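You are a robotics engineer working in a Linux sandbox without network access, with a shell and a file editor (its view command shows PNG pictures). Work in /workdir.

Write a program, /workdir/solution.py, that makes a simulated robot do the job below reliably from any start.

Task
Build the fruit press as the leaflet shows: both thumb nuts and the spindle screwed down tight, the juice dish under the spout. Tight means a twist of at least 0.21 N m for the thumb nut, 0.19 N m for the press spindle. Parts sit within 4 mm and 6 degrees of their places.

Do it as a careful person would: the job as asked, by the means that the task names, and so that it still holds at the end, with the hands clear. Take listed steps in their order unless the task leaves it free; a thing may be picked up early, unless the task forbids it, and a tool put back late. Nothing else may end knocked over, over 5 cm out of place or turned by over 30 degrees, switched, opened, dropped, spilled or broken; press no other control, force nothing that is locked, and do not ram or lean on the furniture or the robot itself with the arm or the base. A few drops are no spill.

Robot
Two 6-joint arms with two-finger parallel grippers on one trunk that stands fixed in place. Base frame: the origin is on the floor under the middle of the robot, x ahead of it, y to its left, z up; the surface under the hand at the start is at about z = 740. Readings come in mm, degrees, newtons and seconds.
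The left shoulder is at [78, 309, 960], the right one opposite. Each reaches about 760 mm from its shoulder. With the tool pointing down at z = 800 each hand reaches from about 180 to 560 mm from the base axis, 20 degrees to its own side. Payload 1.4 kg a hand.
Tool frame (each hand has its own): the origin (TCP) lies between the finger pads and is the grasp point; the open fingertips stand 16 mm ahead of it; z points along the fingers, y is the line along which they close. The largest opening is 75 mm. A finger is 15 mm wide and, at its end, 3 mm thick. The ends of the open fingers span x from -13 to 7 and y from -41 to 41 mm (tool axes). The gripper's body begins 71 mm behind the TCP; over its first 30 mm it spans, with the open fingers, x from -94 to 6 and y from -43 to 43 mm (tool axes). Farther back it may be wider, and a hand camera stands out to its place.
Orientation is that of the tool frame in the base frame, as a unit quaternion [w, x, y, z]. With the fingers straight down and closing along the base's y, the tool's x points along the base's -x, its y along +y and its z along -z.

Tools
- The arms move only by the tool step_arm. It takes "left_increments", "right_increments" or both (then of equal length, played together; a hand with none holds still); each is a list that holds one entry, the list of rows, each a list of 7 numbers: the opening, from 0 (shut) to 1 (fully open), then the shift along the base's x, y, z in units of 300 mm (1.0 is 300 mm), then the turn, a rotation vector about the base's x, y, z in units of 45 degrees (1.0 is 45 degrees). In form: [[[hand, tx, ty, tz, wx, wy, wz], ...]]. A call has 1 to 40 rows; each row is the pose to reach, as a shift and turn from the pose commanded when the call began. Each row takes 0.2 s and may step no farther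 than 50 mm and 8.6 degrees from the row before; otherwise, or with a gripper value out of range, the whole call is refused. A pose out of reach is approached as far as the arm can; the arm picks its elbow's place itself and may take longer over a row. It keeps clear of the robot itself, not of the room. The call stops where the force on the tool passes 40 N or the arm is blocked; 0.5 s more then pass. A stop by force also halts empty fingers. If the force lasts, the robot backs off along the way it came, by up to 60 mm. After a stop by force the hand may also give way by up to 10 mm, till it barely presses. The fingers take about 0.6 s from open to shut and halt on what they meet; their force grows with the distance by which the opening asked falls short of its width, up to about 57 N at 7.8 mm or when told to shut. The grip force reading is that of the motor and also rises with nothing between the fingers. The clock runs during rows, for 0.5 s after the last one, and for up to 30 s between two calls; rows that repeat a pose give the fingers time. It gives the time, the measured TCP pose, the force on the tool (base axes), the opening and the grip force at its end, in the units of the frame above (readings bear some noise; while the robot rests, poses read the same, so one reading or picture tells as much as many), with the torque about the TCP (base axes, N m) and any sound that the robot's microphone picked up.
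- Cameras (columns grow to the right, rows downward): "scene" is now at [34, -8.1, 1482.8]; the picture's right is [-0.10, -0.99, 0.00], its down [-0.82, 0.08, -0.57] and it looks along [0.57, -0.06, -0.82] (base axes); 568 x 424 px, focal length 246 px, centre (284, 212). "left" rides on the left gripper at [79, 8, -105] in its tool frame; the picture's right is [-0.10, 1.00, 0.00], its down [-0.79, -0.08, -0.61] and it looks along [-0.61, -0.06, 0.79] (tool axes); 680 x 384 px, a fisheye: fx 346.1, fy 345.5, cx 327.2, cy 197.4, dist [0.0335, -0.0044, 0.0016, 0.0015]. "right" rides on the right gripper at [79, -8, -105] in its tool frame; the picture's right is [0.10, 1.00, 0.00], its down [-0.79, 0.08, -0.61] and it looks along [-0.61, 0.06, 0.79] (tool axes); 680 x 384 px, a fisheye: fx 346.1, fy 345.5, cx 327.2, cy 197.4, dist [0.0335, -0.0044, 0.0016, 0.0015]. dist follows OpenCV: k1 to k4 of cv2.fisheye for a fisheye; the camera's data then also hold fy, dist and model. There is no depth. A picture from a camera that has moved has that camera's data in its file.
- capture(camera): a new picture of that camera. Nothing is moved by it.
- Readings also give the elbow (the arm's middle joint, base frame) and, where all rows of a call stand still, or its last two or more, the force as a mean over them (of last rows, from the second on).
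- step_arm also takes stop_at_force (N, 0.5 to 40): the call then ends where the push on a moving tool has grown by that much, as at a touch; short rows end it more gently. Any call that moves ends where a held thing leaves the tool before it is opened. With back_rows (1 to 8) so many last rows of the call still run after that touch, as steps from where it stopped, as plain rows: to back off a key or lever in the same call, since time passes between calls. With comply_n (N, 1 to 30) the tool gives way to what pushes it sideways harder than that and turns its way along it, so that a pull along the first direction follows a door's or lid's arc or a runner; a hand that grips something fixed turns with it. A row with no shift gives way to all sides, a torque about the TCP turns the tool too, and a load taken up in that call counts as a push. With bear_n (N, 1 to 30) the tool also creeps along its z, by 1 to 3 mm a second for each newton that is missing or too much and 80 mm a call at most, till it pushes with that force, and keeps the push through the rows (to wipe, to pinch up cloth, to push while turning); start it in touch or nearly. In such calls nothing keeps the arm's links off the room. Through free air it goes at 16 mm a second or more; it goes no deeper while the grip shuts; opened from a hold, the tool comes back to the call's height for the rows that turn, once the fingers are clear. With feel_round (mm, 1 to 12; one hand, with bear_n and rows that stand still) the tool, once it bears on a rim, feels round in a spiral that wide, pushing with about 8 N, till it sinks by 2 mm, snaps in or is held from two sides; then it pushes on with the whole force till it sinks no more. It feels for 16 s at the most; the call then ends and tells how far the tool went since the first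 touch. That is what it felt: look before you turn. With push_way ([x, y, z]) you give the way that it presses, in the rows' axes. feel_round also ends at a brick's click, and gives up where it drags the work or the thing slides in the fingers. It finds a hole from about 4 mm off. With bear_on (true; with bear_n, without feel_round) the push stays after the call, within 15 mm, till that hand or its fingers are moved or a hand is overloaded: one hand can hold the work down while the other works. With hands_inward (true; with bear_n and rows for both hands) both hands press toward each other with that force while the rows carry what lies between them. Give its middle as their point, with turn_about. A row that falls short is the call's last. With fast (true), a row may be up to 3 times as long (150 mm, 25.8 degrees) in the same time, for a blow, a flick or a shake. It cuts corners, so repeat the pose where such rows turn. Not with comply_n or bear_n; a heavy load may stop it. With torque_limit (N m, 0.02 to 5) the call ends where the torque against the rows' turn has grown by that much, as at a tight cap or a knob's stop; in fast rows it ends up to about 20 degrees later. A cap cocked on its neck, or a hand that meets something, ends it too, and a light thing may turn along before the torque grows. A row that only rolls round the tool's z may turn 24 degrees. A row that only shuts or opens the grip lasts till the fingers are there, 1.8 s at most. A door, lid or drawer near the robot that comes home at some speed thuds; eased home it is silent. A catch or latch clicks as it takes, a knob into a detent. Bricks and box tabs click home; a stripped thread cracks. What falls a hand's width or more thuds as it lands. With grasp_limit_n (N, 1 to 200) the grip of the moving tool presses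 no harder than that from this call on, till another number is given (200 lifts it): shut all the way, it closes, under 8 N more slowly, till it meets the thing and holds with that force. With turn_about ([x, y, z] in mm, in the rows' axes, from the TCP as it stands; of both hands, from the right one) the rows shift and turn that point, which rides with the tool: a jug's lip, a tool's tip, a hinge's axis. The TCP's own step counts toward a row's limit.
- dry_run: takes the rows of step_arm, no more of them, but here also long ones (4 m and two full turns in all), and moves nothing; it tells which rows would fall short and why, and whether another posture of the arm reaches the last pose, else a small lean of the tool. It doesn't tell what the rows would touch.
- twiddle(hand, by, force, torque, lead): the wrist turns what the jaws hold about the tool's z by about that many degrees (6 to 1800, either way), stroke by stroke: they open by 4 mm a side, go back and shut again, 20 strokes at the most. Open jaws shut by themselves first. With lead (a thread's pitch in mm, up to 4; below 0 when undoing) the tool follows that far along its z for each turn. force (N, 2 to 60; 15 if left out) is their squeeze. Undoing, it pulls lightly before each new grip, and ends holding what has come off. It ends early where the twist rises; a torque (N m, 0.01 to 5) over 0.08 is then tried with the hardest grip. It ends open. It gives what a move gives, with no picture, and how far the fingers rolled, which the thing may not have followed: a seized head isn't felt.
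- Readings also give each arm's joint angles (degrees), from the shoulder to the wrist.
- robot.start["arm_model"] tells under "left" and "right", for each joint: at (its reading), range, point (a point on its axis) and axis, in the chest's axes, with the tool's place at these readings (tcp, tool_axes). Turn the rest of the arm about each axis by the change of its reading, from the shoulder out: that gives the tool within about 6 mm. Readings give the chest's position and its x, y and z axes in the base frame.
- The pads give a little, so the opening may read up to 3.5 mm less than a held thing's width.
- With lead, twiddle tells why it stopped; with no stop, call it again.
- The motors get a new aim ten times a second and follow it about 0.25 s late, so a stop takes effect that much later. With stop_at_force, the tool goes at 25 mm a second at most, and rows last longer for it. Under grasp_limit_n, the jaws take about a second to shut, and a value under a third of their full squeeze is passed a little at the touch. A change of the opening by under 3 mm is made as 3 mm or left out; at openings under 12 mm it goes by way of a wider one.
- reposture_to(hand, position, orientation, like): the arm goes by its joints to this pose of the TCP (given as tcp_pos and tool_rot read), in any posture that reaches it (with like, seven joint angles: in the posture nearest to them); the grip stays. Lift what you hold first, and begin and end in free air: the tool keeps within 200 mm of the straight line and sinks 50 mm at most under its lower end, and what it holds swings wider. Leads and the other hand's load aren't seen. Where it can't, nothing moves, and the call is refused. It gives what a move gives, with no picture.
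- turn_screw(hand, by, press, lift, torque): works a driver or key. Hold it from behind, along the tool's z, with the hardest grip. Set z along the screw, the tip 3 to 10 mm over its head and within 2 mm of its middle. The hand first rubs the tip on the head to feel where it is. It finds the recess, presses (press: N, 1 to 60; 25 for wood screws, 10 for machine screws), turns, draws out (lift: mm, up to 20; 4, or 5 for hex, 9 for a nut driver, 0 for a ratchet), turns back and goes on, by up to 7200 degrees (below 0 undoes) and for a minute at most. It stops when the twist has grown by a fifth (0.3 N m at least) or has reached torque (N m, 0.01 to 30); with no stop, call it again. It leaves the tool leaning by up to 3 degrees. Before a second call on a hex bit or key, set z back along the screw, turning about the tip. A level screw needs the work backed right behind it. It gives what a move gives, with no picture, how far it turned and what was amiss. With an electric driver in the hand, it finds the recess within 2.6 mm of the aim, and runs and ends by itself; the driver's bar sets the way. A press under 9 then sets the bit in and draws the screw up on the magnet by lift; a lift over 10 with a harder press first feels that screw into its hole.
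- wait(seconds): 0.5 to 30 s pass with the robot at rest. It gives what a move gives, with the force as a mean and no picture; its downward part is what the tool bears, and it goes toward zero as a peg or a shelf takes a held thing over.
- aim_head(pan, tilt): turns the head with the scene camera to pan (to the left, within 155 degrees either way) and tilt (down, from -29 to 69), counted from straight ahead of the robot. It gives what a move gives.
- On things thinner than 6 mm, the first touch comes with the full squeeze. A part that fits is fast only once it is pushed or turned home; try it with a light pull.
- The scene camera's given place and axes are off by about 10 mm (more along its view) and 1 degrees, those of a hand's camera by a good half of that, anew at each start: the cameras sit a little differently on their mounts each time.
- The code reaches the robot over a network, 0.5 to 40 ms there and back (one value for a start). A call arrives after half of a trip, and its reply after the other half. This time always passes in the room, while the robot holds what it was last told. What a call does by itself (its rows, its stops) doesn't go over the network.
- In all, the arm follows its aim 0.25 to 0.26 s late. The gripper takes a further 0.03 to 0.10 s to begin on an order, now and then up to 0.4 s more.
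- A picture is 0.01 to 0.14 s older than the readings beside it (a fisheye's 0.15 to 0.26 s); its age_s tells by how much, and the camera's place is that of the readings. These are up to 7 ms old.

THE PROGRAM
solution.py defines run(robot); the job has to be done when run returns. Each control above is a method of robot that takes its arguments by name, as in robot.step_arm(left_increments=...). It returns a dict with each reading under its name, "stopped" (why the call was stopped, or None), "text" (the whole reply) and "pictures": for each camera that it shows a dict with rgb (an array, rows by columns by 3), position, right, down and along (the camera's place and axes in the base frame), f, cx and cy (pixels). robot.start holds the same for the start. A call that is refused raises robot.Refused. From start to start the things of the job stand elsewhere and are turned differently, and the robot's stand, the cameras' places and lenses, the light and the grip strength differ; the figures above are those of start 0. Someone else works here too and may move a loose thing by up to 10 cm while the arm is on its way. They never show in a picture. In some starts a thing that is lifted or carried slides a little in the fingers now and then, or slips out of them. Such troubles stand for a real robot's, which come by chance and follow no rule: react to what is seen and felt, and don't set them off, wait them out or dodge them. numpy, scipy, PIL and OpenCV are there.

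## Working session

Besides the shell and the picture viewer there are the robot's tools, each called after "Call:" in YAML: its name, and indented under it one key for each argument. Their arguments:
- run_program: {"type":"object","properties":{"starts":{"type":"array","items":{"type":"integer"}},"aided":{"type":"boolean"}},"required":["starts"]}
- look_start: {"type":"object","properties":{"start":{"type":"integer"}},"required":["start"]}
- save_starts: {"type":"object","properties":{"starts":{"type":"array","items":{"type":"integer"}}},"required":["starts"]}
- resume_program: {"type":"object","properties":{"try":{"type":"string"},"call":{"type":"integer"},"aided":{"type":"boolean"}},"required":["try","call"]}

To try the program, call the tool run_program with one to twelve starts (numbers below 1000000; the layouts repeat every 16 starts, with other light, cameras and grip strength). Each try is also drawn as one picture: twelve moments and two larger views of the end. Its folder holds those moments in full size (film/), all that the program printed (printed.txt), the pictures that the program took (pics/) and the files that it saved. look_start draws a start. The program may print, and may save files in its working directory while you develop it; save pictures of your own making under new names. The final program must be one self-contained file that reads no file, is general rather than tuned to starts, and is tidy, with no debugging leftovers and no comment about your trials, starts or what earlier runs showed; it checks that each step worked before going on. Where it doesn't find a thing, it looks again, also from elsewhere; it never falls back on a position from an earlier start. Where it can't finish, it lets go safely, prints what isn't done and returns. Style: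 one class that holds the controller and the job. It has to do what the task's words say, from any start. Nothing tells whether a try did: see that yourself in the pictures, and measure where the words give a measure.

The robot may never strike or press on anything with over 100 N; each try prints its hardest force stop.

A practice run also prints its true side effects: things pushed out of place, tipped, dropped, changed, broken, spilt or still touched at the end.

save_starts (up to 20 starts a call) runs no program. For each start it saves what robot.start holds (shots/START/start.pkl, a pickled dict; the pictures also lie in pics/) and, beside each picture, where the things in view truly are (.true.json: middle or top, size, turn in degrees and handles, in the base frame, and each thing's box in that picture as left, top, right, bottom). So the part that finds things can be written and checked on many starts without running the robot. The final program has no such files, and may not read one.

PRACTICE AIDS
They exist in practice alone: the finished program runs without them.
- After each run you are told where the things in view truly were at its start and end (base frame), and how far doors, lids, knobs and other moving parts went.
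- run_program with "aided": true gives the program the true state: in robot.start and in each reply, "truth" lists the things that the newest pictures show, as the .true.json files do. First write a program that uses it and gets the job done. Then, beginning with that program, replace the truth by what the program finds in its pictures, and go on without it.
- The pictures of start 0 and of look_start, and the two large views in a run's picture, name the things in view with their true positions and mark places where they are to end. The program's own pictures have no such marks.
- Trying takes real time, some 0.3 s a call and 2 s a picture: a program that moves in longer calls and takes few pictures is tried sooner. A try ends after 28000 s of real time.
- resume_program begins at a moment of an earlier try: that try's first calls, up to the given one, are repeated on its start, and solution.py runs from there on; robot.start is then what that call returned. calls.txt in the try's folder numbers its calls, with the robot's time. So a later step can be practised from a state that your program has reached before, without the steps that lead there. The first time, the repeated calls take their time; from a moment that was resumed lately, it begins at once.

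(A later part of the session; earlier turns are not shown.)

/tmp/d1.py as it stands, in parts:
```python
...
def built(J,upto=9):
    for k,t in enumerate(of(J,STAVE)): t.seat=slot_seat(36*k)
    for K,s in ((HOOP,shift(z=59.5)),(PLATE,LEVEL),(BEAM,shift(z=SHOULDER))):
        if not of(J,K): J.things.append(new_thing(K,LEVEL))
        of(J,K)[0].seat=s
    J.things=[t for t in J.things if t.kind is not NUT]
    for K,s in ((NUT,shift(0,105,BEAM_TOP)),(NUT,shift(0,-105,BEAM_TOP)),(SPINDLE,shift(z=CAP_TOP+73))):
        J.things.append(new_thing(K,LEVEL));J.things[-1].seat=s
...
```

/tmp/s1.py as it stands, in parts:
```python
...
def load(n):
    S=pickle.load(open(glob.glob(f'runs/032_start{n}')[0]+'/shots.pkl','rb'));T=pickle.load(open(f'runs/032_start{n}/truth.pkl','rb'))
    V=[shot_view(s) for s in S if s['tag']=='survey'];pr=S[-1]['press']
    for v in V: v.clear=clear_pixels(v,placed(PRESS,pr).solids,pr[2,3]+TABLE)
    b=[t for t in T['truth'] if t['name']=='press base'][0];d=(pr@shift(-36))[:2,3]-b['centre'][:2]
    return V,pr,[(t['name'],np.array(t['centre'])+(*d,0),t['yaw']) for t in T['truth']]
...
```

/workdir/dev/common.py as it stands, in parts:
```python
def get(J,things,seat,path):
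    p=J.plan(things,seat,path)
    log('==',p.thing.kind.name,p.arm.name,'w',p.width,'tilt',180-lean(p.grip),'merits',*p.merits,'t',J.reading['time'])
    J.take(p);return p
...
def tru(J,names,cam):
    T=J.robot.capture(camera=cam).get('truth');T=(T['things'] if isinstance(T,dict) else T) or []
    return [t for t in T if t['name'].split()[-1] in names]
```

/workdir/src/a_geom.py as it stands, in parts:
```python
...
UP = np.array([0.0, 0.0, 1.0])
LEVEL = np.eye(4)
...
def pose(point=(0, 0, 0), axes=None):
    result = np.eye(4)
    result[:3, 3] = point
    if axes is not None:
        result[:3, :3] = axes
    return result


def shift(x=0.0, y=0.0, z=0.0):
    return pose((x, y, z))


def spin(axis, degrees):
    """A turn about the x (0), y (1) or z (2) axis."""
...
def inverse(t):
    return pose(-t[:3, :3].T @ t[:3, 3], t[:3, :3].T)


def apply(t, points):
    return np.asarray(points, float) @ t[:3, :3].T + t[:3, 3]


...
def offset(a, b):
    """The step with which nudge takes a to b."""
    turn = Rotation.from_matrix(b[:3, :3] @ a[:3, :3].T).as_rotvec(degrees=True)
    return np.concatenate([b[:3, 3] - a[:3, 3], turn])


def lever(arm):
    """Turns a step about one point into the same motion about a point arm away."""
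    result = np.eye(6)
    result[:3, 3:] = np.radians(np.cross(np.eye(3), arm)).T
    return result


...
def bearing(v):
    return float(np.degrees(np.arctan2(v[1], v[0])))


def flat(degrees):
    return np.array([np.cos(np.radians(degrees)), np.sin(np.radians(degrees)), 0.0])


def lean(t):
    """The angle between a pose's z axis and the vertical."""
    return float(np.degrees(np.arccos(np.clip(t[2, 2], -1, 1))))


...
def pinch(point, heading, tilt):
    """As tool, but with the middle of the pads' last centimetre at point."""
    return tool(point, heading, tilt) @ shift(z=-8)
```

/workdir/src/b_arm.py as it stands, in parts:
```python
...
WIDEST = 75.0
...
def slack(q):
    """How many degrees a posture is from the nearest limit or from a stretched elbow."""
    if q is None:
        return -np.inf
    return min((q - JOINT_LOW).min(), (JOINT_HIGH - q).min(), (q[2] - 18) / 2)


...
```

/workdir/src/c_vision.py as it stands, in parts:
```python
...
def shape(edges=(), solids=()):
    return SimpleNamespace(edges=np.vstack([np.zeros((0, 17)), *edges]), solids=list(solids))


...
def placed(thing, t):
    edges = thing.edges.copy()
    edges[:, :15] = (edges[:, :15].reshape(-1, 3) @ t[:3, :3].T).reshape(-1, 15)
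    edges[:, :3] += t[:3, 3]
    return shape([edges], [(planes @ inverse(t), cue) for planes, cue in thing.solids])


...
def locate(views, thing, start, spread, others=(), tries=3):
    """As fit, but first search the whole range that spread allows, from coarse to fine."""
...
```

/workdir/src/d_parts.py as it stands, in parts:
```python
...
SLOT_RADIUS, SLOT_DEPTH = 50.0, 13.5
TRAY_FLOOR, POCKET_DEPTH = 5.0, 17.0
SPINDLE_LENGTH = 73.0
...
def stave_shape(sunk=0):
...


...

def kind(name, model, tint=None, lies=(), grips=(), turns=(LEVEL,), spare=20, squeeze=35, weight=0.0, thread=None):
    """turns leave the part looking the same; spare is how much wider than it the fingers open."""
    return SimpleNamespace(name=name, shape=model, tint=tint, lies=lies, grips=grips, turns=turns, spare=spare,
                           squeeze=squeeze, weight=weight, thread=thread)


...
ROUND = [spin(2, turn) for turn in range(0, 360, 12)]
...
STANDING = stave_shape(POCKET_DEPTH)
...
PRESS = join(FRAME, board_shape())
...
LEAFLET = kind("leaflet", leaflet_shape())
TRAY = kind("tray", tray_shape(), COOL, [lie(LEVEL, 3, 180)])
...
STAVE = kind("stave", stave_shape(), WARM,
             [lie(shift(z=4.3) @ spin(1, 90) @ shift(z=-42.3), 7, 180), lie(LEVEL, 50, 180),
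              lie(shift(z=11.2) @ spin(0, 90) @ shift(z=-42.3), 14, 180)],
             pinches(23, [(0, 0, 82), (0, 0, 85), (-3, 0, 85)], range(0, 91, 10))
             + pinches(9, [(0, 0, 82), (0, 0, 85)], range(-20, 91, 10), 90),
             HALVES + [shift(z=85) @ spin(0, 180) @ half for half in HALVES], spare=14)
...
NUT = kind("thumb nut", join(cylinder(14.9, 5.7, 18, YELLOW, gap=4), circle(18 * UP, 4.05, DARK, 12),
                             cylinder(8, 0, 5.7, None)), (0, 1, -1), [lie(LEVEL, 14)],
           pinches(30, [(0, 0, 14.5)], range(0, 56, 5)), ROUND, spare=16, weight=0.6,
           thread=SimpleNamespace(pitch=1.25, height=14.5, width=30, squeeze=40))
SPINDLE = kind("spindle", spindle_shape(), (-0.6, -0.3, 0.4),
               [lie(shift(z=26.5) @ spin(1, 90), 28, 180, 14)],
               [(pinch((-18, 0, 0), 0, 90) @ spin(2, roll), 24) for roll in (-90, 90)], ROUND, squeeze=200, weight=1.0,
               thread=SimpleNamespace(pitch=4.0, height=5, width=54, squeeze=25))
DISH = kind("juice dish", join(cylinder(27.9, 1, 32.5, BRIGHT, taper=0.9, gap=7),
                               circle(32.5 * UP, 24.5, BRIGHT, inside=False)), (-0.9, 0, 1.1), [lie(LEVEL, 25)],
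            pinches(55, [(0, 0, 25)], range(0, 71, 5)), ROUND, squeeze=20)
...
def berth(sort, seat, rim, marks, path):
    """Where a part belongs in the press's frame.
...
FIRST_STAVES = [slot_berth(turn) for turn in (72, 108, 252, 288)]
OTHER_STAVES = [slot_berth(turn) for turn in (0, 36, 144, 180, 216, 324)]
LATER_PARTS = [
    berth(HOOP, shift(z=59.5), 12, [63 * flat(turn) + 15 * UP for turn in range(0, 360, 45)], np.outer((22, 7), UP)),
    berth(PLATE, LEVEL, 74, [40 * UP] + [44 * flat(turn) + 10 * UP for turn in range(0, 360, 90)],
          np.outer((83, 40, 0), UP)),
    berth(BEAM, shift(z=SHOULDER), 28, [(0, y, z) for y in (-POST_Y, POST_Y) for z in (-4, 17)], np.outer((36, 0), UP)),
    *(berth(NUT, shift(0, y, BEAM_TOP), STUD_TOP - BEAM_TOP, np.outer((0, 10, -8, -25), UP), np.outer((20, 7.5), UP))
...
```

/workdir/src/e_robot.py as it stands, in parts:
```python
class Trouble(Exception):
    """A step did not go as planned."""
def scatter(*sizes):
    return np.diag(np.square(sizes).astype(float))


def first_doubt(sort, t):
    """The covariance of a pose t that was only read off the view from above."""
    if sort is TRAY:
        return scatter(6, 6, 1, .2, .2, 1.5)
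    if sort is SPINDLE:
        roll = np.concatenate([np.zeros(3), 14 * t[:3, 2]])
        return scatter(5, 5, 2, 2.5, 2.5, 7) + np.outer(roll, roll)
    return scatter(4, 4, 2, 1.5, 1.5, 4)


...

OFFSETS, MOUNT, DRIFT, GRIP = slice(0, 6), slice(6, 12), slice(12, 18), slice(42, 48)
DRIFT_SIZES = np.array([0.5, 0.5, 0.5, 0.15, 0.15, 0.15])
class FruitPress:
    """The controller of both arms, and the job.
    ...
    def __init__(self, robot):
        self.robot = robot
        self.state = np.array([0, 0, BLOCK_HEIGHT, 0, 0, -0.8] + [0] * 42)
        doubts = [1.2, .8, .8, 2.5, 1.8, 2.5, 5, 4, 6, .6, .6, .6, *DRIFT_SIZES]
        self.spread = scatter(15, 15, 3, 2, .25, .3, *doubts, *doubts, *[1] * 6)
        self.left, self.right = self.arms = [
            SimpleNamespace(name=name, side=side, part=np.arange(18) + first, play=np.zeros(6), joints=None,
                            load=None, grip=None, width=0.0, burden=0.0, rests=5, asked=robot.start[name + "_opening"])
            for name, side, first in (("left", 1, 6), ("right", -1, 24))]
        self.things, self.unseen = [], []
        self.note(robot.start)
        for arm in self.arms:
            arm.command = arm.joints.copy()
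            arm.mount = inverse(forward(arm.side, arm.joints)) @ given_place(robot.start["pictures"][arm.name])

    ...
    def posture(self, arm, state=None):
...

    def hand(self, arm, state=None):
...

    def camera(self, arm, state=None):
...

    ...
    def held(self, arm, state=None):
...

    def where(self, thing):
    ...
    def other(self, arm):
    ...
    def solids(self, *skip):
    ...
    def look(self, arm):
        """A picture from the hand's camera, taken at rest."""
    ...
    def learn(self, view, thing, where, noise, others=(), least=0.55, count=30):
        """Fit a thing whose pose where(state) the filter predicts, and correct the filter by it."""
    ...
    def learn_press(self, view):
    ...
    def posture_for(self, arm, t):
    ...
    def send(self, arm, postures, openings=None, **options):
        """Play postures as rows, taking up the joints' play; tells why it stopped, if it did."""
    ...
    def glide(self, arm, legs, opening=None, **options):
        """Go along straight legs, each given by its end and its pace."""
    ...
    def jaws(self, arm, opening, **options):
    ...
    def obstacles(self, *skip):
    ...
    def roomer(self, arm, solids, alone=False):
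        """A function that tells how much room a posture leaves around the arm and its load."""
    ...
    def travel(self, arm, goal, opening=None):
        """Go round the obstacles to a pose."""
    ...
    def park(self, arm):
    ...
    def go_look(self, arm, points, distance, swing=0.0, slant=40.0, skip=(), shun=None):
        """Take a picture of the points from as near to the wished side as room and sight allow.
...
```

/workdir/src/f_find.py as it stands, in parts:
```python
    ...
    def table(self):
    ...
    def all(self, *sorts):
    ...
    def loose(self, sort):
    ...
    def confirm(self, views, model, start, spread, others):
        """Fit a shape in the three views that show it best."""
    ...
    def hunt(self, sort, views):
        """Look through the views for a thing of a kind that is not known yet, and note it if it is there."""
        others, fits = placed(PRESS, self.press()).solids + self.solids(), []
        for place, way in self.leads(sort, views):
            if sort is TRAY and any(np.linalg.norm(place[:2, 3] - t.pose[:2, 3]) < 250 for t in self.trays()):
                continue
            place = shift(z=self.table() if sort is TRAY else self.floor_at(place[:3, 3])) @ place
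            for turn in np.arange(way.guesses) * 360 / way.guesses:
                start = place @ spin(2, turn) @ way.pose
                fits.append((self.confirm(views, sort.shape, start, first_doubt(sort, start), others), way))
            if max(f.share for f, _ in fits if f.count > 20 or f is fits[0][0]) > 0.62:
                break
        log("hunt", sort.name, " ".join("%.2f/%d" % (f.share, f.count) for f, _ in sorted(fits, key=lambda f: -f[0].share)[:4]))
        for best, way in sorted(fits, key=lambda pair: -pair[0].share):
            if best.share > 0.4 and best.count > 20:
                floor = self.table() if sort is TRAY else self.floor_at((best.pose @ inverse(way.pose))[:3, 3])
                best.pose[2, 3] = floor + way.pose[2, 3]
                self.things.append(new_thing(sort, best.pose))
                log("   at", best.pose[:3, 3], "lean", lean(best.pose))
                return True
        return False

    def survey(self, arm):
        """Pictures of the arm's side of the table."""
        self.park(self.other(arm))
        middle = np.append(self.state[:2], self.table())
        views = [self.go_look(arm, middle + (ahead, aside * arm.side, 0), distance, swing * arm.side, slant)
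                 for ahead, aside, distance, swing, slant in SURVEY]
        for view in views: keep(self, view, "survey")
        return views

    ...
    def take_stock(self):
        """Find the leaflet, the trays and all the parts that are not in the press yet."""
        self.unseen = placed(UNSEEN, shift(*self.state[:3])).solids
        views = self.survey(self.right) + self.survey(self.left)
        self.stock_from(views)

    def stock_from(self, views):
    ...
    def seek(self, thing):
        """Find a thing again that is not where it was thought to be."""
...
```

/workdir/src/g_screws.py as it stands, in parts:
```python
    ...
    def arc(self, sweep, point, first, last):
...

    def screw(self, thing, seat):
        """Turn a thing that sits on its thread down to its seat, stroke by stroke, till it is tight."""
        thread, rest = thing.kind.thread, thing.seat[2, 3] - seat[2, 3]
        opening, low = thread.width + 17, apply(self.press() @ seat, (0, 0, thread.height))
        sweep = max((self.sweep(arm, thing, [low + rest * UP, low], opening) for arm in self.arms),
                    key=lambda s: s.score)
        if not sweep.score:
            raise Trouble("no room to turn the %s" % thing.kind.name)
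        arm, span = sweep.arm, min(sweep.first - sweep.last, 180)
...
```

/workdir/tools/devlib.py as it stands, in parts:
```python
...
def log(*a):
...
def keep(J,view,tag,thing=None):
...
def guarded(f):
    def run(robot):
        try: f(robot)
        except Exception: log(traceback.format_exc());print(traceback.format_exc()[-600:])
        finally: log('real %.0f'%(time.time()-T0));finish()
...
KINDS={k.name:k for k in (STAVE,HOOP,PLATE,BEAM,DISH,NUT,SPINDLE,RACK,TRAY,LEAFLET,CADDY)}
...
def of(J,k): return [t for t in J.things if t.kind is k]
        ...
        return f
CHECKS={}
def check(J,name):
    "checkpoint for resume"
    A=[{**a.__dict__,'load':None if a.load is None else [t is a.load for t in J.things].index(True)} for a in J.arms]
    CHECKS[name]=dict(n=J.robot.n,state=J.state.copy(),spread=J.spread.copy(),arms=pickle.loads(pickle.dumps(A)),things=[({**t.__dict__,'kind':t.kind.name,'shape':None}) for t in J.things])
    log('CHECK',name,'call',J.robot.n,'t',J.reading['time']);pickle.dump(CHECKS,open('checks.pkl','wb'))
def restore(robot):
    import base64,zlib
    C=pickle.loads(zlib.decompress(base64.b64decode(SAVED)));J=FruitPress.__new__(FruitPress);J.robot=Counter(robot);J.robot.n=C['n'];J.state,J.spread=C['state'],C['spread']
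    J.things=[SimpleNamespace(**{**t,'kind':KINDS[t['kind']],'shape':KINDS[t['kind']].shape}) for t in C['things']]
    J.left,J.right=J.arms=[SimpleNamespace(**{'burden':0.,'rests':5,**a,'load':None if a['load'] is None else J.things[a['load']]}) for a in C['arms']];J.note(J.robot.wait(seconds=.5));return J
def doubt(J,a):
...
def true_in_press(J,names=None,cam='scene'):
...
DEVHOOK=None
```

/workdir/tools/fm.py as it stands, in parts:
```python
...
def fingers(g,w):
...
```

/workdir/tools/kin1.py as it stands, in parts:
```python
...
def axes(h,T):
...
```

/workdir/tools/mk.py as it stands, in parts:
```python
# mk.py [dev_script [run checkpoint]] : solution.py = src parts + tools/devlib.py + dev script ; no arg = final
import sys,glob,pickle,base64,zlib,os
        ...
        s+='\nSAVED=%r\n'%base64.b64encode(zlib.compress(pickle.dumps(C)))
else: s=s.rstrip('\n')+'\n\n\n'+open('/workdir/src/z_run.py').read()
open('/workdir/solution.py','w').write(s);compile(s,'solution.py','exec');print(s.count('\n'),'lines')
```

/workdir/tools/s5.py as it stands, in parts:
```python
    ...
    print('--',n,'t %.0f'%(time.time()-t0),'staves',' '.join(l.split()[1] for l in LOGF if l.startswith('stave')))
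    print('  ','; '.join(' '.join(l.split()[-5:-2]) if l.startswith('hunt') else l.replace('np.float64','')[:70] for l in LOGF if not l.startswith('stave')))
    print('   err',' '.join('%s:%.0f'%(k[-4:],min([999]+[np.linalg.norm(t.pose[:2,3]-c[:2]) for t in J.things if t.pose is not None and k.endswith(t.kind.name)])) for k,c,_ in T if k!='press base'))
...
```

```bash
cd /workdir; python - <<'E'
def sub(p,a,b):
    s=open(p).read();assert a in s,(p,a[:60]);open(p,'w').write(s.replace(a,b))
P='src/d_parts.py'
sub(P,'''def kind(name, model, tint=None, lies=(), grips=(), turns=(LEVEL,), spare=20, squeeze=35, weight=0.0, thread=None):
    """turns leave the part looking the same; spare is how much wider than it the fingers open."""
    return SimpleNamespace(name=name, shape=model, tint=tint, lies=lies, grips=grips, turns=turns, spare=spare,
                           squeeze=squeeze, weight=weight, thread=thread)''','''def kind(name, model, tint=None, lies=(), grips=(), turns=(LEVEL,), spare=20, squeeze=35, weight=0.0, thread=None):
    """turns leave the part looking the same; spare is how much wider than it the fingers open."""
    seatings = ROUND if thread else [turn for turn in turns if turn[2, 2] > 0]
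    return SimpleNamespace(name=name, shape=model, tint=tint, lies=lies, grips=grips, turns=turns, seatings=seatings,
                           spare=spare, squeeze=squeeze, weight=weight, thread=thread)''')
sub(P,"[(pinch((-18, 0, 0), 0, 90) @ spin(2, roll), 24) for roll in (-90, 90)], ROUND, squeeze=200, weight=1.0,",
"[(turn @ pinch((-18, 0, 0), 0, 90) @ spin(2, roll), 24) for turn in ROUND[:5] for roll in (-90, 90)],\n               ROUND[::5], squeeze=200, weight=1.0,")
sub(P,"pitch=1.25, height=14.5,","pitch=1.25, rest=7.5, height=14.5,")
sub(P,"pitch=4.0, height=5,","pitch=4.0, rest=14.7, height=5,")
P='src/e_robot.py'
s=open(P).read();i=s.index("def first_doubt");j=s.index("OFFSETS, MOUNT")
s=s[:i]+'''def doubt_of(sort, t, *sizes):
    """The covariance of a part's pose t; it is always unsure how the spindle's lobes are turned."""
    roll = np.concatenate([np.zeros(3), 14 * t[:3, 2]]) * (sort is SPINDLE)
    return scatter(*sizes) + np.outer(roll, roll)


def new_thing(sort, where):
    """A thing lies at pose, or, once it is in a berth, at seat in the press's frame."""
    return SimpleNamespace(kind=sort, shape=sort.shape, pose=where, seat=None, berth=None, sure=True)


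'''+s[j:]
open(P,'w').write(s)
P='src/f_find.py'
sub(P,"""                fits.append((self.confirm(views, sort.shape, start, first_doubt(sort, start), others), way))
""","""                sizes = (6, 6, 1, .2, .2, 1.5) if sort is TRAY else (4, 4, 2, 1.5, 1.5, 3.5 + way.guesses / 4)
                fits.append((self.confirm(views, sort.shape, start, doubt_of(sort, start, *sizes), others), way))
""")
sub(P,"if best.share > 0.4 and best.count > 20:","if best.share > 0.4 and best.count > 20 or sort is TRAY and best.count > 80:")
sub(P,"""        views = [self.go_look(arm, middle + (ahead, aside * arm.side, 0), distance, swing * arm.side, slant)
""","""        middle[:2] += 25 * flat(120 * self.surveys)[:2] * (self.surveys > 0)
        views = [self.go_look(arm, middle + (ahead, aside * arm.side, 0), distance, swing * arm.side, slant)
""")
sub(P,"        self.stock_from(views)\n","        self.surveys += 1\n        self.stock_from(views)\n")
sub('src/e_robot.py',"self.things, self.unseen = [], []","self.things, self.unseen, self.surveys = [], [], 0")

open('src/f_hands.py','w').write('''    # -- planning a grasp -------------------------------------------------------------------------
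    def merit(self, arm, room, poses, opening):
        """How comfortable a series of tool poses is; below zero it cannot be done."""
        postures = [self.posture_for(arm, t) for t in poses]
        least = min(7, min(slack(q) for q in postures) / 2 - 1.5)
        for q in postures:
            least = least if least < 0 else min(least, room(q, opening))
        return least

    def way_in(self, t):
        """The tool poses by which the hand comes to a grasp at t; the first gives a view of it."""
        return [shift(z=30) @ t @ shift(z=-30), shift(z=22) @ t @ shift(z=-10), shift(z=10) @ t, t]

    def at_seat(self, seat, way):
        """The pose of a part that is a step of way (in the press's axes) short of its seat."""
        return self.press() @ shift(*way) @ seat

    def placing(self, arm, room, place, grip, width):
        """The best merit of putting a part in its berth with a grip, and the seat turned to suit."""
        seats = [place.seat @ turn for turn in place.kind.seatings]
        merits = [self.merit(arm, room, [self.at_seat(seat, way) @ grip for way in place.path[::-1]], width + 5)
                  for seat in seats]
        return max(merits), seats[int(np.argmax(merits))]

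    def taking(self, arm, room, sort, grasp, width):
        merit = self.merit(arm, room, [*self.way_in(grasp)[::-1], shift(z=30) @ grasp], width + sort.spare)
        return merit if merit < 0 else min(merit, self.merit(arm, room, [grasp], width + 2))

    def plan(self, things, place, more=()):
        """Choose the arm, the thing and the grip that leave the most room at both ends."""
        sort, best = place.kind, None
        for arm in self.arms:
            at_press = self.roomer(arm, [*self.obstacles(*things), *more], alone=True)
            rooms = [self.roomer(arm, self.obstacles(thing), alone=True) for thing in things]
            for rank, (grip, width) in enumerate(sort.grips):
                placing, seat = self.placing(arm, at_press, place, grip, width)
                for (thing, room), turn in itertools.product(zip(things, rooms), sort.turns if placing > 0 else ()):
                    taking = self.taking(arm, room, sort, thing.pose @ turn @ grip, width)
                    score = (min(taking, placing) + 0.15 * (taking + placing) - 0.01 * rank
                             - 0.01 * abs(lean(grip) - 150) + 3 * (lean(thing.pose) > 30)
                             + 3 * (arm.side * (thing.pose[1, 3] - self.state[1]) > 0))
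                    if taking > 0 and (best is None or score > best.score):
                        best = SimpleNamespace(arm=arm, thing=thing, turn=turn, grip=grip, width=width, score=score,
                                               seat=seat, merits=(taking, placing))
        return best

    def slot_order(self, slots):
        """The slots that would be hardest to reach among their neighbours come first, then the far ones."""
        def ease(slot):
            ring = [s for turn in (-72, -36, 36, 72)
                    for s in placed(STAVE.shape, self.press() @ spin(2, turn) @ slot.seat).solids]
            plan = self.plan(self.loose(STAVE), slot, ring)
            return (min(plan.merits[1], 3) if plan else 0) - 0.001 * (self.press() @ slot.seat)[0, 3]
        return sorted(slots, key=ease)

    # -- taking -----------------------------------------------------------------------------------
    def approach(self, plan):
        """Bring the open hand near a thing and look at it; tells whether it lies as the plan supposed."""
        arm, thing, sort = plan.arm, plan.thing, plan.thing.kind
        standing = sort is STAVE and lean(thing.pose) < 30
        before = thing.pose = thing.pose @ plan.turn
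        self.park(self.other(arm))
        self.travel(arm, self.way_in(before @ plan.grip)[0], min(plan.width + sort.spare, WIDEST))
        spread = scatter(1.5, 1.5, .5, .3, .3, .5) if standing else doubt_of(sort, before, 4, 4, 1, .5, .5, 3)
        view = self.look(arm)
        found = locate([view], STANDING if standing else sort.shape, before, spread,
                       placed(PRESS, self.press()).solids + self.solids(thing))
        seen = found.share > 0.5 and found.count > 18
        if seen:
            thing.pose = found.pose
        log("sight", sort.name, found.share, found.count, offset(before, found.pose)); keep(self, view, "pre", thing)
        if not seen and not (standing and (found.share > 0.3 or found.count == 0 and not found.matches)):
            thing.sure = False
            raise Trouble("the %s is not where it was" % sort.name)
        return np.abs(offset(before @ plan.grip, thing.pose @ plan.grip)).max() < 6

    def grasp(self, plan):
        """Shut the fingers on the thing that the hand has come to, and lift it."""
        arm, thing, sort = plan.arm, plan.thing, plan.thing.kind
        thing.sure = False
        way = self.way_in(shift(z=-1.2) @ thing.pose @ plan.grip)
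        if self.glide(arm, list(zip(way[1:], (6, 4, 2))), stop_at_force=18):
            raise Trouble("the hand met something on its way to the %s" % sort.name)
        at = offset(way[3], self.hand(arm))[:3]
        self.jaws(arm, 0, grasp_limit_n=sort.squeeze)
        log("grasp at", at, "shut", offset(way[3], self.hand(arm))[:3], "w", arm.opening)
        if not -4.5 < arm.opening - plan.width < 2.5:
            raise Trouble("the fingers missed the %s" % sort.name)
        arm.grip, arm.load = inverse(self.hand(arm)) @ thing.pose, thing
        arm.width, arm.burden = arm.opening, sort.weight
        self.state[GRIP], self.spread[GRIP], self.spread[:, GRIP] = 0, 0, 0
        self.doubt_grip(arm, 1.5, 1.2, 1.5, 1.0, 1.5, 1.0)
        under_spout = sort is DISH and np.linalg.norm(self.astray(arm, LATER_PARTS[-1].seat)[:2]) < 20
        out = shift(*self.press()[:3, 0] * -22 * under_spout) @ self.hand(arm)
        if self.glide(arm, [(out, 3)] * int(under_spout) + [(shift(z=32) @ out, 4)]):
            raise Trouble("the %s did not come up" % sort.name)

    def fetch(self, place):
        """Take up a part for a berth; gives the plan that was followed."""
        for _ in range(3):
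            for thing in [t for t in self.things if not t.sure]:
                self.seek(thing)
            if not self.loose(place.kind):
                self.take_stock()
            if not self.loose(place.kind):
                raise Trouble("no %s is to be seen" % place.kind.name)
            plan = self.plan(self.loose(place.kind), place)
            if plan is None:
                raise Trouble("no grip suits the %s" % place.kind.name)
            log("==", place.kind.name, plan.arm.name, "w", plan.width, "tilt", 180 - lean(plan.grip), "merits", *plan.merits, "at", place.seat[:2, 3], "t", self.reading["time"])
            if self.approach(plan):
                break
        self.grasp(plan)
        return plan

    def doubt_grip(self, arm, *sizes):
        carry = lever(self.grip(arm)[:3, 3])
        self.spread[GRIP, GRIP] += carry @ scatter(*sizes) @ carry.T

    def holds(self, arm):
        return arm.load is not None and arm.opening > max(arm.width - 6, 4)

    # -- placing ----------------------------------------------------------------------------------
    def measure(self, arm, view):
        """Find the held thing and the press in the same picture."""
        if not self.holds(arm):
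            raise Trouble("the %s has slipped out" % arm.load.kind.name)
        press = self.learn_press(view); s1 = self.last_fit.share, self.last_fit.count
        others = placed(PRESS, self.press()).solids + self.solids(arm.load)
        for _ in range(1 + (view.arm is arm)):
            found = self.learn(view, arm.load.shape, lambda state: self.held(arm, state),
                               scatter(.15, .15, .4, .15, .15, .3), others, least=0.5, count=18)
            log(" see", view.arm.name[0], press, *s1, found, self.last_fit.share, self.last_fit.count, "grip", self.state[GRIP].round(1), "sd", doubt(self, arm).round(1))
            if found or view.arm is not arm:
                break
            self.doubt_grip(arm, 4, .3, 4, 1, 8, 1)
        keep(self, view, "hover", arm.load)
        return np.array([press, found], int)

    def hand_at(self, arm, seat, way):
        return self.at_seat(seat, way) @ inverse(self.grip(arm))

    def astray(self, arm, seat):
        """How far the held thing is from its seat, in the press's axes."""
        return offset(seat, inverse(self.press()) @ self.held(arm))

    def glance(self, arm):
        """See whether the held thing has slid in the fingers."""
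        self.doubt_grip(arm, 1.3, .3, 1.3, .5, 2.3, .5)
        return self.measure(arm, self.look(arm))

    def bring(self, arm, seat, way):
        """Carry the held thing to a step of way short of its seat."""
        self.travel(arm, shift(z=18) @ self.hand_at(arm, seat, way))
        self.glance(arm)
        self.glide(arm, [(self.hand_at(arm, seat, way), 3)])

    def line_up(self, arm, seat, way, marks):
        """Measure the held thing, which hovers a step of way short of its seat, from three sides."""
        found, shun = 0, bearing(self.camera(arm)[:3, 2] - self.camera(arm)[:3, 1])
        for _ in range(2):
            view = self.go_look(self.other(arm), apply(self.at_seat(seat, way), marks), 220, 0, 50, shun=shun)
            found += self.measure(arm, view)
            shun = bearing(view.place[:3, 2])
        found += self.measure(arm, self.look(arm))
        log("lined up", self.astray(arm, seat).round(1))
        if not found.all():
            raise Trouble("the %s is not seen over its place" % arm.load.kind.name)

    def settle(self, arm, seat, high, low, sway):
        """Lower the held thing between two heights over its seat, circling a little so that it finds its way."""
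        heights = np.arange(high - 2, low, -0.45)
        ways = [(2, 2, high + 3), (0, 0, high)]
        ways += [sway * flat(60 * k) + height * UP for k, height in enumerate(heights)] + [(0, 0, low)]
        stopped = self.glide(arm, [(self.hand_at(arm, seat, way), 3) for way in ways], stop_at_force=14)
        log("settled", bool(stopped), self.astray(arm, seat).round(1), "F", self.reading[arm.name + "_contact_force"])

    def enter(self, arm, place, seat):
        """Start the held thing into what receives it, and lower it to where it is let go."""
        rim, hover = place.rim, (place.rim + 6) * UP
        self.bring(arm, seat, hover)
        for sway in (0.9, 1.4, 2.0, 2.6):
            self.line_up(arm, seat, hover, place.marks)
            self.settle(arm, seat, rim + 6, rim - 8, sway)
            self.glance(arm)
            log("entered", self.astray(arm, seat).round(1), "rim", rim)
            if self.astray(arm, seat)[2] < rim - 2.4:
                break
            self.glide(arm, [(self.hand_at(arm, seat, hover + 5 * UP), 3)])
            self.doubt_grip(arm, 1, .3, 1, .5, 2, .5)
        else:
            raise Trouble("the %s does not go in" % place.kind.name)
        if place.path[-1, 2] == 0:
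            legs = [(self.hand_at(arm, seat, 10 * UP), 4), (self.hand_at(arm, seat, -3 * UP), 2)]
            stopped = self.glide(arm, legs, stop_at_force=12)
            log("down", bool(stopped), self.astray(arm, seat).round(1))
            if self.astray(arm, seat)[2] > 8:
                raise Trouble("the %s does not go down" % place.kind.name)

    def slide_in(self, arm, place, seat):
        """Set the held thing down short of its seat and slide it there."""
        aside = place.path[0] * (1, 1, 0)
        self.bring(arm, seat, aside + 10 * UP)
        self.line_up(arm, seat, aside + 10 * UP, place.marks)
        self.glide(arm, [(self.hand_at(arm, seat, aside - 2.5 * UP), 2)], stop_at_force=12)
        aim = -1.0 * UP
        for _ in range(4):
            self.glide(arm, [(self.hand_at(arm, seat, aim), 2)], stop_at_force=12)
            self.glance(arm)
            self.measure(arm, self.look(self.other(arm)))
            miss = self.astray(arm, seat)[:3]
            log("slid", miss)
            if np.linalg.norm(miss[:2]) < 1.3:
                return
            aim = aim - np.clip(0.8 * miss, -3, 3) * (1, 1, 0)

    def let_go(self, arm):
        """Open the fingers a little and draw them away."""
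        thing, arm.burden = arm.load, 0.0
        if thing.kind.weight > 1:
            self.send(arm, [self.posture(arm)] * 3)
        self.jaws(arm, arm.opening + (6 if thing.kind is STAVE else 10))
        thing.pose, arm.load = self.held(arm), None
        self.withdraw(arm)

    def withdraw(self, arm):
        legs = zip(self.way_in(self.hand(arm))[2::-1], (3, 5, 8))
        self.glide(arm, list(itertools.takewhile(lambda leg: slack(self.posture_for(arm, leg[0])) > 0, legs)))

    def put_back(self, arm):
        """Return the held thing to where it was taken from."""
        home = inverse(self.press()) @ arm.load.pose
        self.glide(arm, [(shift(z=30) @ self.hand(arm), 4)], stop_at_force=18)
        self.park(self.other(arm))
        self.bring(arm, home, 20 * UP)
        self.glide(arm, [(self.hand_at(arm, home, -2 * UP), 2)], stop_at_force=10)
        self.let_go(arm)

    def inspect(self, thing, views):
        """How far a thing lies from its seat, in the press's axes, or None if it is not seen there."""
        for view in views:
            self.learn_press(view)
        start = self.where(thing)
        model = stave_shape(SLOT_DEPTH) if thing.kind is STAVE else thing.shape
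        sizes = (.3, .3, 3, 1.5, 1.5, 1) if thing.kind is STAVE else (1.5, 1.5, 3, 2, 2, 1)
        result = locate(views, model, start, doubt_of(thing.kind, start, *sizes),
                        placed(PRESS, self.press()).solids + self.solids(thing))
        miss = offset(thing.seat, inverse(self.press()) @ result.pose)
        log("inspect", thing.kind.name, result.share, result.count, miss.round(1))
        for view in views: keep(self, view, "after", SimpleNamespace(kind=thing.kind, pose=result.pose, seat=None))
        return miss if result.share > 0.45 and result.count > 18 else None

    def sits(self, thing):
        """Whether a thing is seen in its seat, from where the hands are or else from two more sides."""
        def good(miss):
            reach = 3.0 if thing.kind is DISH else 4.5
            return miss is not None and np.linalg.norm(miss[:2]) < reach and abs(miss[2]) < 5 and max(abs(miss[3:5])) < 6

        if good(self.inspect(thing, [self.look(arm) for arm in self.arms])):
            return True
        points = apply(self.where(thing), thing.shape.edges[::9, :3] * (1.2, 1.2, 1))
        return good(self.inspect(thing, [self.go_look(arm, points, 210, 0, 45, skip=[thing]) for arm in self.arms]))
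''')
s=open('src/g_screws.py').read();i=s.index("    def screw(")
open('src/g_screws.py','w').write(s[:i]+'''    def screw(self, thing):
        """Turn a thing that sits on its thread down to its berth, stroke by stroke, till it is tight."""
        thread, home = thing.kind.thread, thing.berth.seat
        opening, rest = thread.width + 17, thing.seat[2, 3] - home[2, 3]

        def point(height):
            return apply(self.press() @ home, (0, 0, thread.height + max(height, 0)))

        sweep = max((self.sweep(arm, thing, [point(rest), point(0)], opening) for arm in self.arms),
                    key=lambda s: s.score)
        if not sweep.score:
            raise Trouble("no room to turn the %s" % thing.kind.name)
        arm, span = sweep.arm, min(sweep.first - sweep.last, 180)
        first = (sweep.first + sweep.last + span) / 2
        log("sweep", arm.name, sweep.tilt, sweep.first, sweep.last, "t", self.reading["time"])
        self.park(self.other(arm))
        self.travel(arm, self.way_in(pinch(point(rest), first - span / 2, sweep.tilt))[0], opening)
        self.learn_press(self.look(arm))
        heading, tight = first - span / 2, 0
        if self.glide(arm, list(zip(self.way_in(pinch(point(rest), heading, sweep.tilt))[1:], (6, 4, 2))),
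                      stop_at_force=18):
            raise Trouble("the hand met something on its way to the %s" % thing.kind.name)
        for _ in range(int((rest / thread.pitch + 3) * 360 / span)):
            stopped = self.send(arm, self.arc(sweep, point(rest), heading, first), opening)
            self.jaws(arm, 0, grasp_limit_n=thread.squeeze)
            if stopped or abs(arm.opening - thread.width + 2) > 6:
                raise Trouble("the fingers missed the %s" % thing.kind.name)
            w, t0 = arm.opening, self.twist(arm, point(rest))
            stopped = self.send(arm, self.arc(sweep, point(rest), first, first - span))
            twist, heading = self.twist(arm, point(rest)), first - span
            log(" w", w, "twist", t0, twist, "rest", rest, "pinch", (apply(self.hand(arm), (0, 0, 8)) - point(rest)).round(1), "F", self.reading[arm.name + "_contact_force"])
            self.jaws(arm, opening)
            if stopped:
                raise Trouble("the hand was stopped as it turned the %s" % thing.kind.name)
            rest -= thread.pitch * span / 360
            thing.seat = shift(z=max(rest, 0)) @ home
            tight = tight + 1 if twist > TIGHT else 0
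            if DEVHOOK: DEVHOOK(self, arm, sweep, point(rest), first, tight)
            if tight == 2:
                break
        self.send(arm, self.arc(sweep, point(rest), heading, first - span / 2), opening)
        self.withdraw(arm)
        thing.seat = home
        if tight < 2 or not self.sits(thing):
            raise Trouble("the %s does not get tight" % thing.kind.name)
''')
sub('src/d_parts.py',"TRAY_FLOOR, POCKET_DEPTH","TIGHT = 0.26  # N m\nTRAY_FLOOR, POCKET_DEPTH")
open('src/h_job.py','w').write('''    # -- the job ----------------------------------------------------------------------------------
    def occupant(self, place):
        return next((thing for thing in self.things if thing.berth is place), None)

    def adopt(self, thing, place, seat):
        """Count a thing that was let go over a berth as part of the press if it is seen to sit there."""
        thing.seat = shift(z=place.kind.thread.rest) @ seat if place.kind.thread else seat
        if self.sits(thing):
            thing.berth, thing.sure = place, True
        else:
            thing.seat = None
        return thing.sure

    def put_in(self, place):
        plan = self.fetch(place)
        arm, thing = plan.arm, plan.thing
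        try:
            (self.slide_in if place.kind is DISH else self.enter)(arm, place, plan.seat)
        except Trouble:
            if self.holds(arm) or np.linalg.norm(self.astray(arm, plan.seat)[:2]) > 15:
                raise
        self.let_go(arm)
        if not self.adopt(thing, place, plan.seat):
            raise Trouble("the %s does not sit in its place" % place.kind.name)

    def clear_hands(self):
        """Get both hands empty and into free air."""
        for arm in self.arms:
            if self.holds(arm):
                self.put_back(arm)
            elif arm.load is not None or arm.asked == 0:
                if arm.load is not None:
                    arm.load.pose, arm.load, arm.burden = self.held(arm), None, 0.0
                self.jaws(arm, arm.opening + 12)
                self.withdraw(arm)
            elif self.roomer(arm, self.obstacles())(self.posture(arm), arm.opening) < 10:
                self.withdraw(arm)

    def persist(self, step, *arguments):
        """Carry out a step, clearing the hands and trying anew where it goes wrong."""
        for left in range(5, -1, -1):
            try:
                if left < 5:
                    self.clear_hands()
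                return step(*arguments)
            except (Trouble, self.robot.Refused) as trouble:
                log("TROUBLE", trouble, "t", self.reading["time"])
                if not left:
                    raise Trouble(trouble)
                print("Trying again: %s." % trouble)

    def install(self, place):
        if self.occupant(place) is None:
            self.put_in(place)
        if place.kind.thread:
            self.screw(self.occupant(place))

    def build(self):
        self.persist(self.find_press)
        self.persist(self.take_stock)
        check(self, "stock")
        for slots in (FIRST_STAVES, OTHER_STAVES):
            for slot in self.slot_order(slots):
                self.persist(self.install, slot)
                check(self, "s%d" % len([t for t in self.things if t.berth]))
        for place in LATER_PARTS:
            self.persist(self.install, place)
            check(self, "s%d" % len([t for t in self.things if t.berth]))

    def run(self):
        try:
            self.build()
            print("The fruit press is built.")
        except Trouble as trouble:
            print("The press is not finished: %s." % trouble)
        for step in (self.clear_hands, lambda: self.park(self.left), lambda: self.park(self.right)):
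            try:
                step()
            except (Trouble, self.robot.Refused) as trouble:
                print("A hand could not be cleared: %s." % trouble)
''')
open('src/z_run.py','w').write('def run(robot):\n    FruitPress(robot).run()\n')
P='tools/devlib.py'
sub(P,"things=[({**t.__dict__,'kind':t.kind.name,'shape':None}) for t in J.things])","surveys=J.surveys,things=[({**t.__dict__,'kind':t.kind.name,'shape':None,'berth':t.berth and [t.berth is b for b in BERTHS].index(True)}) for t in J.things])")
sub(P,"CHECKS={}","CHECKS={};BERTHS=FIRST_STAVES+OTHER_STAVES+LATER_PARTS")
sub(P,"J.things=[SimpleNamespace(**{**t,'kind':KINDS[t['kind']],'shape':KINDS[t['kind']].shape}) for t in C['things']]","J.unseen=[];J.surveys=C.get('surveys',1);J.things=[SimpleNamespace(**{'sure':True,**t,'kind':KINDS[t['kind']],'shape':KINDS[t['kind']].shape,'berth':None if t.get('berth') is None else BERTHS[t['berth']]}) for t in C['things']]")
sub(P,"{'burden':0.,'rests':5,","{'burden':0.,'rests':5,'width':0.,")
E
cat > dev/n6.py <<'E'
def hook(J,a,sw,pt,first,tight):
    log('     ',[(t['name'][-3:],t['centre'][2],t['yaw']) for t in tru(J,['nut','spindle'],'scene')])
@guarded
def run(robot):
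    global DEVHOOK
    J=restore(robot)
    J.things=[t for t in J.things if t.kind is not LEAFLET]+[new_thing(LEAFLET,shift(J.state[0]+140,J.state[1],J.table()))]
    J.persist(J.install,LATER_PARTS[-2]);check(J,'spindle')
    J.persist(J.install,LATER_PARTS[-1]);check(J,'dish');log(true_in_press(J,['dish']))
    for th in (of(J,SPINDLE)[0],of(J,NUT)[1]):
        t=th.kind.thread;pt=apply(J.where(th),(0,0,t.height));sw=max((J.sweep(arm,th,[pt],t.width+17) for arm in J.arms),key=lambda s:s.score);a=sw.arm;h=(sw.first+sw.last)/2;J.park(J.other(a))
        way=J.way_in(pinch(pt,h,sw.tilt));J.travel(a,way[0],t.width+17);J.glide(a,list(zip(way[1:],(6,4,2))))
        for lim in (15,25,40,200):
            J.jaws(a,0,grasp_limit_n=lim);tw=[]
            for k in range(3):
                r=J.send(a,J.arc(sw,pt,h-15*k,h-15*k-15));tw.append(J.twist(a,pt))
            log('strip',th.kind.name,lim,np.array(tw),a.opening,J.reading[a.name+'_grasp_force']);J.jaws(a,t.width+17);J.send(a,J.arc(sw,pt,h-45,h))
        J.withdraw(a)
    for a in J.arms: J.park(a)
E
python tools/mk.py dev/n6.py 034 nuts
```

```text
resume 034_start4 call 571
1832 lines
```

Call:
resume_program:
  try: "034_start4"
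  call: 571
  aided: true

```text
start 4: the program ran to its end; ended at 1519 s after 119 calls; force stops 0; side effects: none; picture: runs/036_start4/film.png
truly, at the start (base frame, mm): press base middle [407.0, -89.0, 836.0], turned -84.0 degrees; beech stave middle [520.0, 319.0, 787.0], turned -89.0 degrees; beech stave middle [521.0, 269.0, 787.0], turned -89.0 degrees; beech stave middle [522.0, 219.0, 787.0], turned -89.0 degrees; beech stave middle [523.0, 169.0, 787.0], turned -89.0 degrees; beech stave middle [524.0, 119.0, 787.0], turned -89.0 degrees; beech stave middle [455.0, 318.0, 787.0], turned -89.0 degrees; beech stave middle [456.0, 268.0, 787.0], turned -89.0 degrees; beech stave middle [457.0, 218.0, 787.0], turned -89.0 degrees; beech stave middle [458.0, 168.0, 787.0], turned -89.0 degrees; beech stave middle [459.0, 118.0, 787.0], turned -89.0 degrees; steel hoop middle [338.0, 165.0, 752.0], turned -89.0 degrees; pressing plate middle [488.0, -320.0, 789.0], turned -90.0 degrees; cross beam middle [293.0, -390.0, 753.0], turned -90.0 degrees; juice dish middle [345.0, 283.0, 761.0], turned 44.0 degrees; thumb nut middle [395.0, -308.0, 754.0], turned 92.0 degrees
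truly, at the end (base frame, mm): press base middle [407.0, -89.0, 836.0], turned -84.0 degrees; beech stave middle [392.0, -90.0, 842.0], turned 96.0 degrees; beech stave middle [405.0, -118.0, 842.0], turned -47.0 degrees; beech stave middle [479.0, -51.0, 842.0], turned -48.0 degrees; beech stave middle [485.0, -109.0, 842.0], turned -120.0 degrees; beech stave middle [399.0, -60.0, 842.0], turned 60.0 degrees; beech stave middle [421.0, -40.0, 842.0], turned -156.0 degrees; beech stave middle [432.0, -134.0, 842.0], turned -10.0 degrees; beech stave middle [452.0, -36.0, 842.0], turned -10.0 degrees; beech stave middle [462.0, -130.0, 842.0], turned -156.0 degrees; steel hoop middle [440.0, -84.0, 880.0], turned -69.0 degrees; pressing plate middle [442.0, -83.0, 858.0], turned -84.0 degrees; cross beam middle [442.0, -85.0, 913.0], turned -84.0 degrees; juice dish middle [345.0, 283.0, 761.0], turned 44.0 degrees; thumb nut middle [453.0, -189.0, 930.0], turned -54.0 degrees; thumb nut middle [430.0, 19.0, 930.0], turned -75.0 degrees
Trying again: the hand was stopped as it turned the spindle.
Trying again: the hand was stopped as it turned the spindle.
Trying again: the hand was stopped as it turned the spindle.
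Trying again: the hand was stopped as it turned the spindle.
Trying again: the hand was stopped as it turned the spindle.
aise Trouble("the hand was stopped as it turned the %s" % thing.kind.name)
<run_path>.Trouble: the hand was stopped as it turned the spindle

During handling of the above exception, another exception occurred:

Traceback (most recent call last):
  File "solution.py", line 1740, in run
    try: f(robot)
         ~^^^^^^^
  File "solution.py", line 1819, in run
    J.persist(J.install,LATER_PARTS[-2]);check(J,'spindle')
    ~~~~~~~~~^^^^^^^^^^^^^^^^^^^^^^^^^^^
  File "solution.py", line 1693, in persist
    raise Trouble(trouble)
<run_path>.Trouble: the hand was stopped as it turned the spindle
```

```bash
cd /workdir; cut -c1-170 runs/036*/out.txt | sed 's/np.float64//g' | tail -75
```

```text
== spindle right w 24 tilt 90.00 merits 7 6.98 at [0. 0.] t 1229.10
sight spindle 0.85 64 [ 3.74  0.43 -0.47 -2.5  -0.47  0.21] #0
grasp at [1.02 1.05 1.9 ] shut [-0.18  0.76  0.35] w 22.10
 see r True 0.80 133 True 0.85 67 grip [ 0.   0.5  0.5  0.4  0.3 -0.8] sd [0.7 0.5 0.5] #1
 see l True 0.81 76 True 0.84 82 grip [ 0.2  0.4  0.2  0.4  0.7 -0.8] sd [0.4 0.5 0.4] #2
 see l True 0.80 64 True 0.73 58 grip [ 0.3  0.4  0.1  0.4  1.5 -0.8] sd [0.3 0.5 0.3] #3
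 see r True 0.78 141 True 0.85 68 grip [ 0.3  0.4  0.1  0.4  1.6 -0.8] sd [0.3 0.4 0.3] #4
lined up [-0.9 -0.3 25.1 -0.1 -0.2 -1.6]
settled False [ 0.4  1.6 14.9 -0.1 -0.2  0.4] F [0.4, 1.1, 2.2]
 see r True 0.68 115 True 0.85 62 grip [ 0.   0.5  0.5  0.6  1.8 -0.8] sd [0.7 0.4 0.4] #5
entered [ 1.4  1.5 14.7 -0.3 -0.4  0.1] rim 18.80
inspect spindle 0.82 137 [ 1.1  0.7  0.2 -0.8  0.3 -1.4] #6 #7
sweep right 20 89.77 -30.23 t 1274.00
 w 52.60 twist 0.08 0.08 rest 14.70 pinch [ 0.9 -0.6 -0.3] F [7.2, 4.3, 5.6]
 w 52.60 twist -0.04 0.12 rest 13.37 pinch [ 0.4  0.7 -1.5] F [-5.4, -4.7, -0.6]
 w 52.60 twist 0.01 0.10 rest 12.03 pinch [ 0.3  0.9 -2.5] F [-4.0, -2.5, 0.4]
 w 52.60 twist -0.02 0.05 rest 10.70 pinch [-0.7  1.3 -1.5] F [-0.8, -1.2, -0.6]
 w 52.60 twist -0.03 0.12 rest 9.37 pinch [ 0.5  0.6 -1.7] F [-5.1, -4.7, -0.6]
 w 52.50 twist -0.02 0.05 rest 8.03 pinch [ 0.  -0.3 -0.6] F [0.3, -1.3, 1.1]
 w 52.60 twist -0.04 0.14 rest 6.70 pinch [ 0.5  0.4 -2.2] F [-5.0, -4.3, -0.2]
 w 52.50 twist 0.03 0.06 rest 5.37 pinch [ 0.2  0.6 -1.5] F [4.9, 3.4, 2.2]
 w 52.40 twist -0.04 0.10 rest 4.03 pinch [-0.2  0.1 -1.7] F [-4.2, -3.3, 0.7]
 w 52.40 twist -0.02 0.04 rest 2.70 pinch [-0.1  0.9 -1.7] F [-0.8, -0.9, -0.3]
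 w 52.40 twist -0.00 0.61 rest 1.37 pinch [ 0.1 -0.   0.5] F [3.8, 0.9, 1.2]
   [647 step_arm stopped=stopped in row 13 (right hand): the held thing left the tool; the commanded pose is now the measured one] stopped in row 13 (right hand): the hel
 w 52.60 twist 0.11 0.01 rest 0.03 pinch [33.7  5.9  9.8] F [5.6, 2.5, 2.8]
TROUBLE the hand was stopped as it turned the spindle t 1420.10
sweep right 20 99.78 -40.22 t 1423.20
   [655 step_arm stopped=stopped in row 14 (right hand): the held thing left the tool; the commanded pose is now the measured one] stopped in row 14 (right hand): the hel
 w 52.20 twist -0.04 -0.03 rest 0.03 pinch [32.8  3.1 11.7] F [-4.4, -1.6, -2.7]
TROUBLE the hand was stopped as it turned the spindle t 1441.10
sweep right 20 99.78 -40.22 t 1441.10
   [663 step_arm stopped=stopped in row 14 (right hand): the held thing left the tool; the commanded pose is now the measured one] stopped in row 14 (right hand): the hel
 w 52.20 twist -0.04 -0.04 rest 0.03 pinch [31.3  7.5  8.1] F [-1.7, -1.0, -2.7]
TROUBLE the hand was stopped as it turned the spindle t 1459.10
sweep right 20 99.78 -40.22 t 1462.30
   [672 step_arm stopped=stopped in row 14 (right hand): the held thing left the tool; the commanded pose is now the measured one] stopped in row 14 (right hand): the hel
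 w 52.20 twist 0.00 0.05 rest 0.03 pinch [32.8  4.   9.1] F [3.9, 3.3, 1.6]
TROUBLE the hand was stopped as it turned the spindle t 1479.90
sweep right 20 99.78 -40.22 t 1479.90
   [680 step_arm stopped=stopped in row 15 (right hand): the held thing left the tool; the commanded pose is now the measured one] stopped in row 15 (right hand): the hel
 w 52.20 twist 0.01 -0.14 rest 0.03 pinch [32.4  0.7  9.5] F [-5.7, -4.9, -2.9]
TROUBLE the hand was stopped as it turned the spindle t 1498.20
sweep right 20 99.78 -40.22 t 1501.30
   [689 step_arm stopped=stopped in row 14 (right hand): the held thing left the tool; the commanded pose is now the measured one] stopped in row 14 (right hand): the hel
 w 52.00 twist -0.06 -0.06 rest 0.03 pinch [31.8  6.2  7.7] F [-1.3, -0.8, -0.2]
TROUBLE the hand was stopped as it turned the spindle t 1519.10
Traceback (most recent call last):
  File "solution.py", line 1689, in persist
    return step(*arguments)
  File "solution.py", line 1700, in install
    self.screw(self.occupant(place))
    ~~~~~~~~~~^^^^^^^^^^^^^^^^^^^^^^
  File "solution.py", line 1632, in screw
    raise Trouble("the hand was stopped as it turned the %s" % thing.kind.name)
<run_path>.Trouble: the hand was stopped as it turned the spindle

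During handling of the above exception, another exception occurred:

Traceback (most recent call last):
  File "solution.py", line 1740, in run
    try: f(robot)
         ~^^^^^^^
  File "solution.py", line 1819, in run
    J.persist(J.install,LATER_PARTS[-2]);check(J,'spindle')
    ~~~~~~~~~^^^^^^^^^^^^^^^^^^^^^^^^^^^
  File "solution.py", line 1693, in persist
    raise Trouble(trouble)
<run_path>.Trouble: the hand was stopped as it turned the spindle

real 598
```

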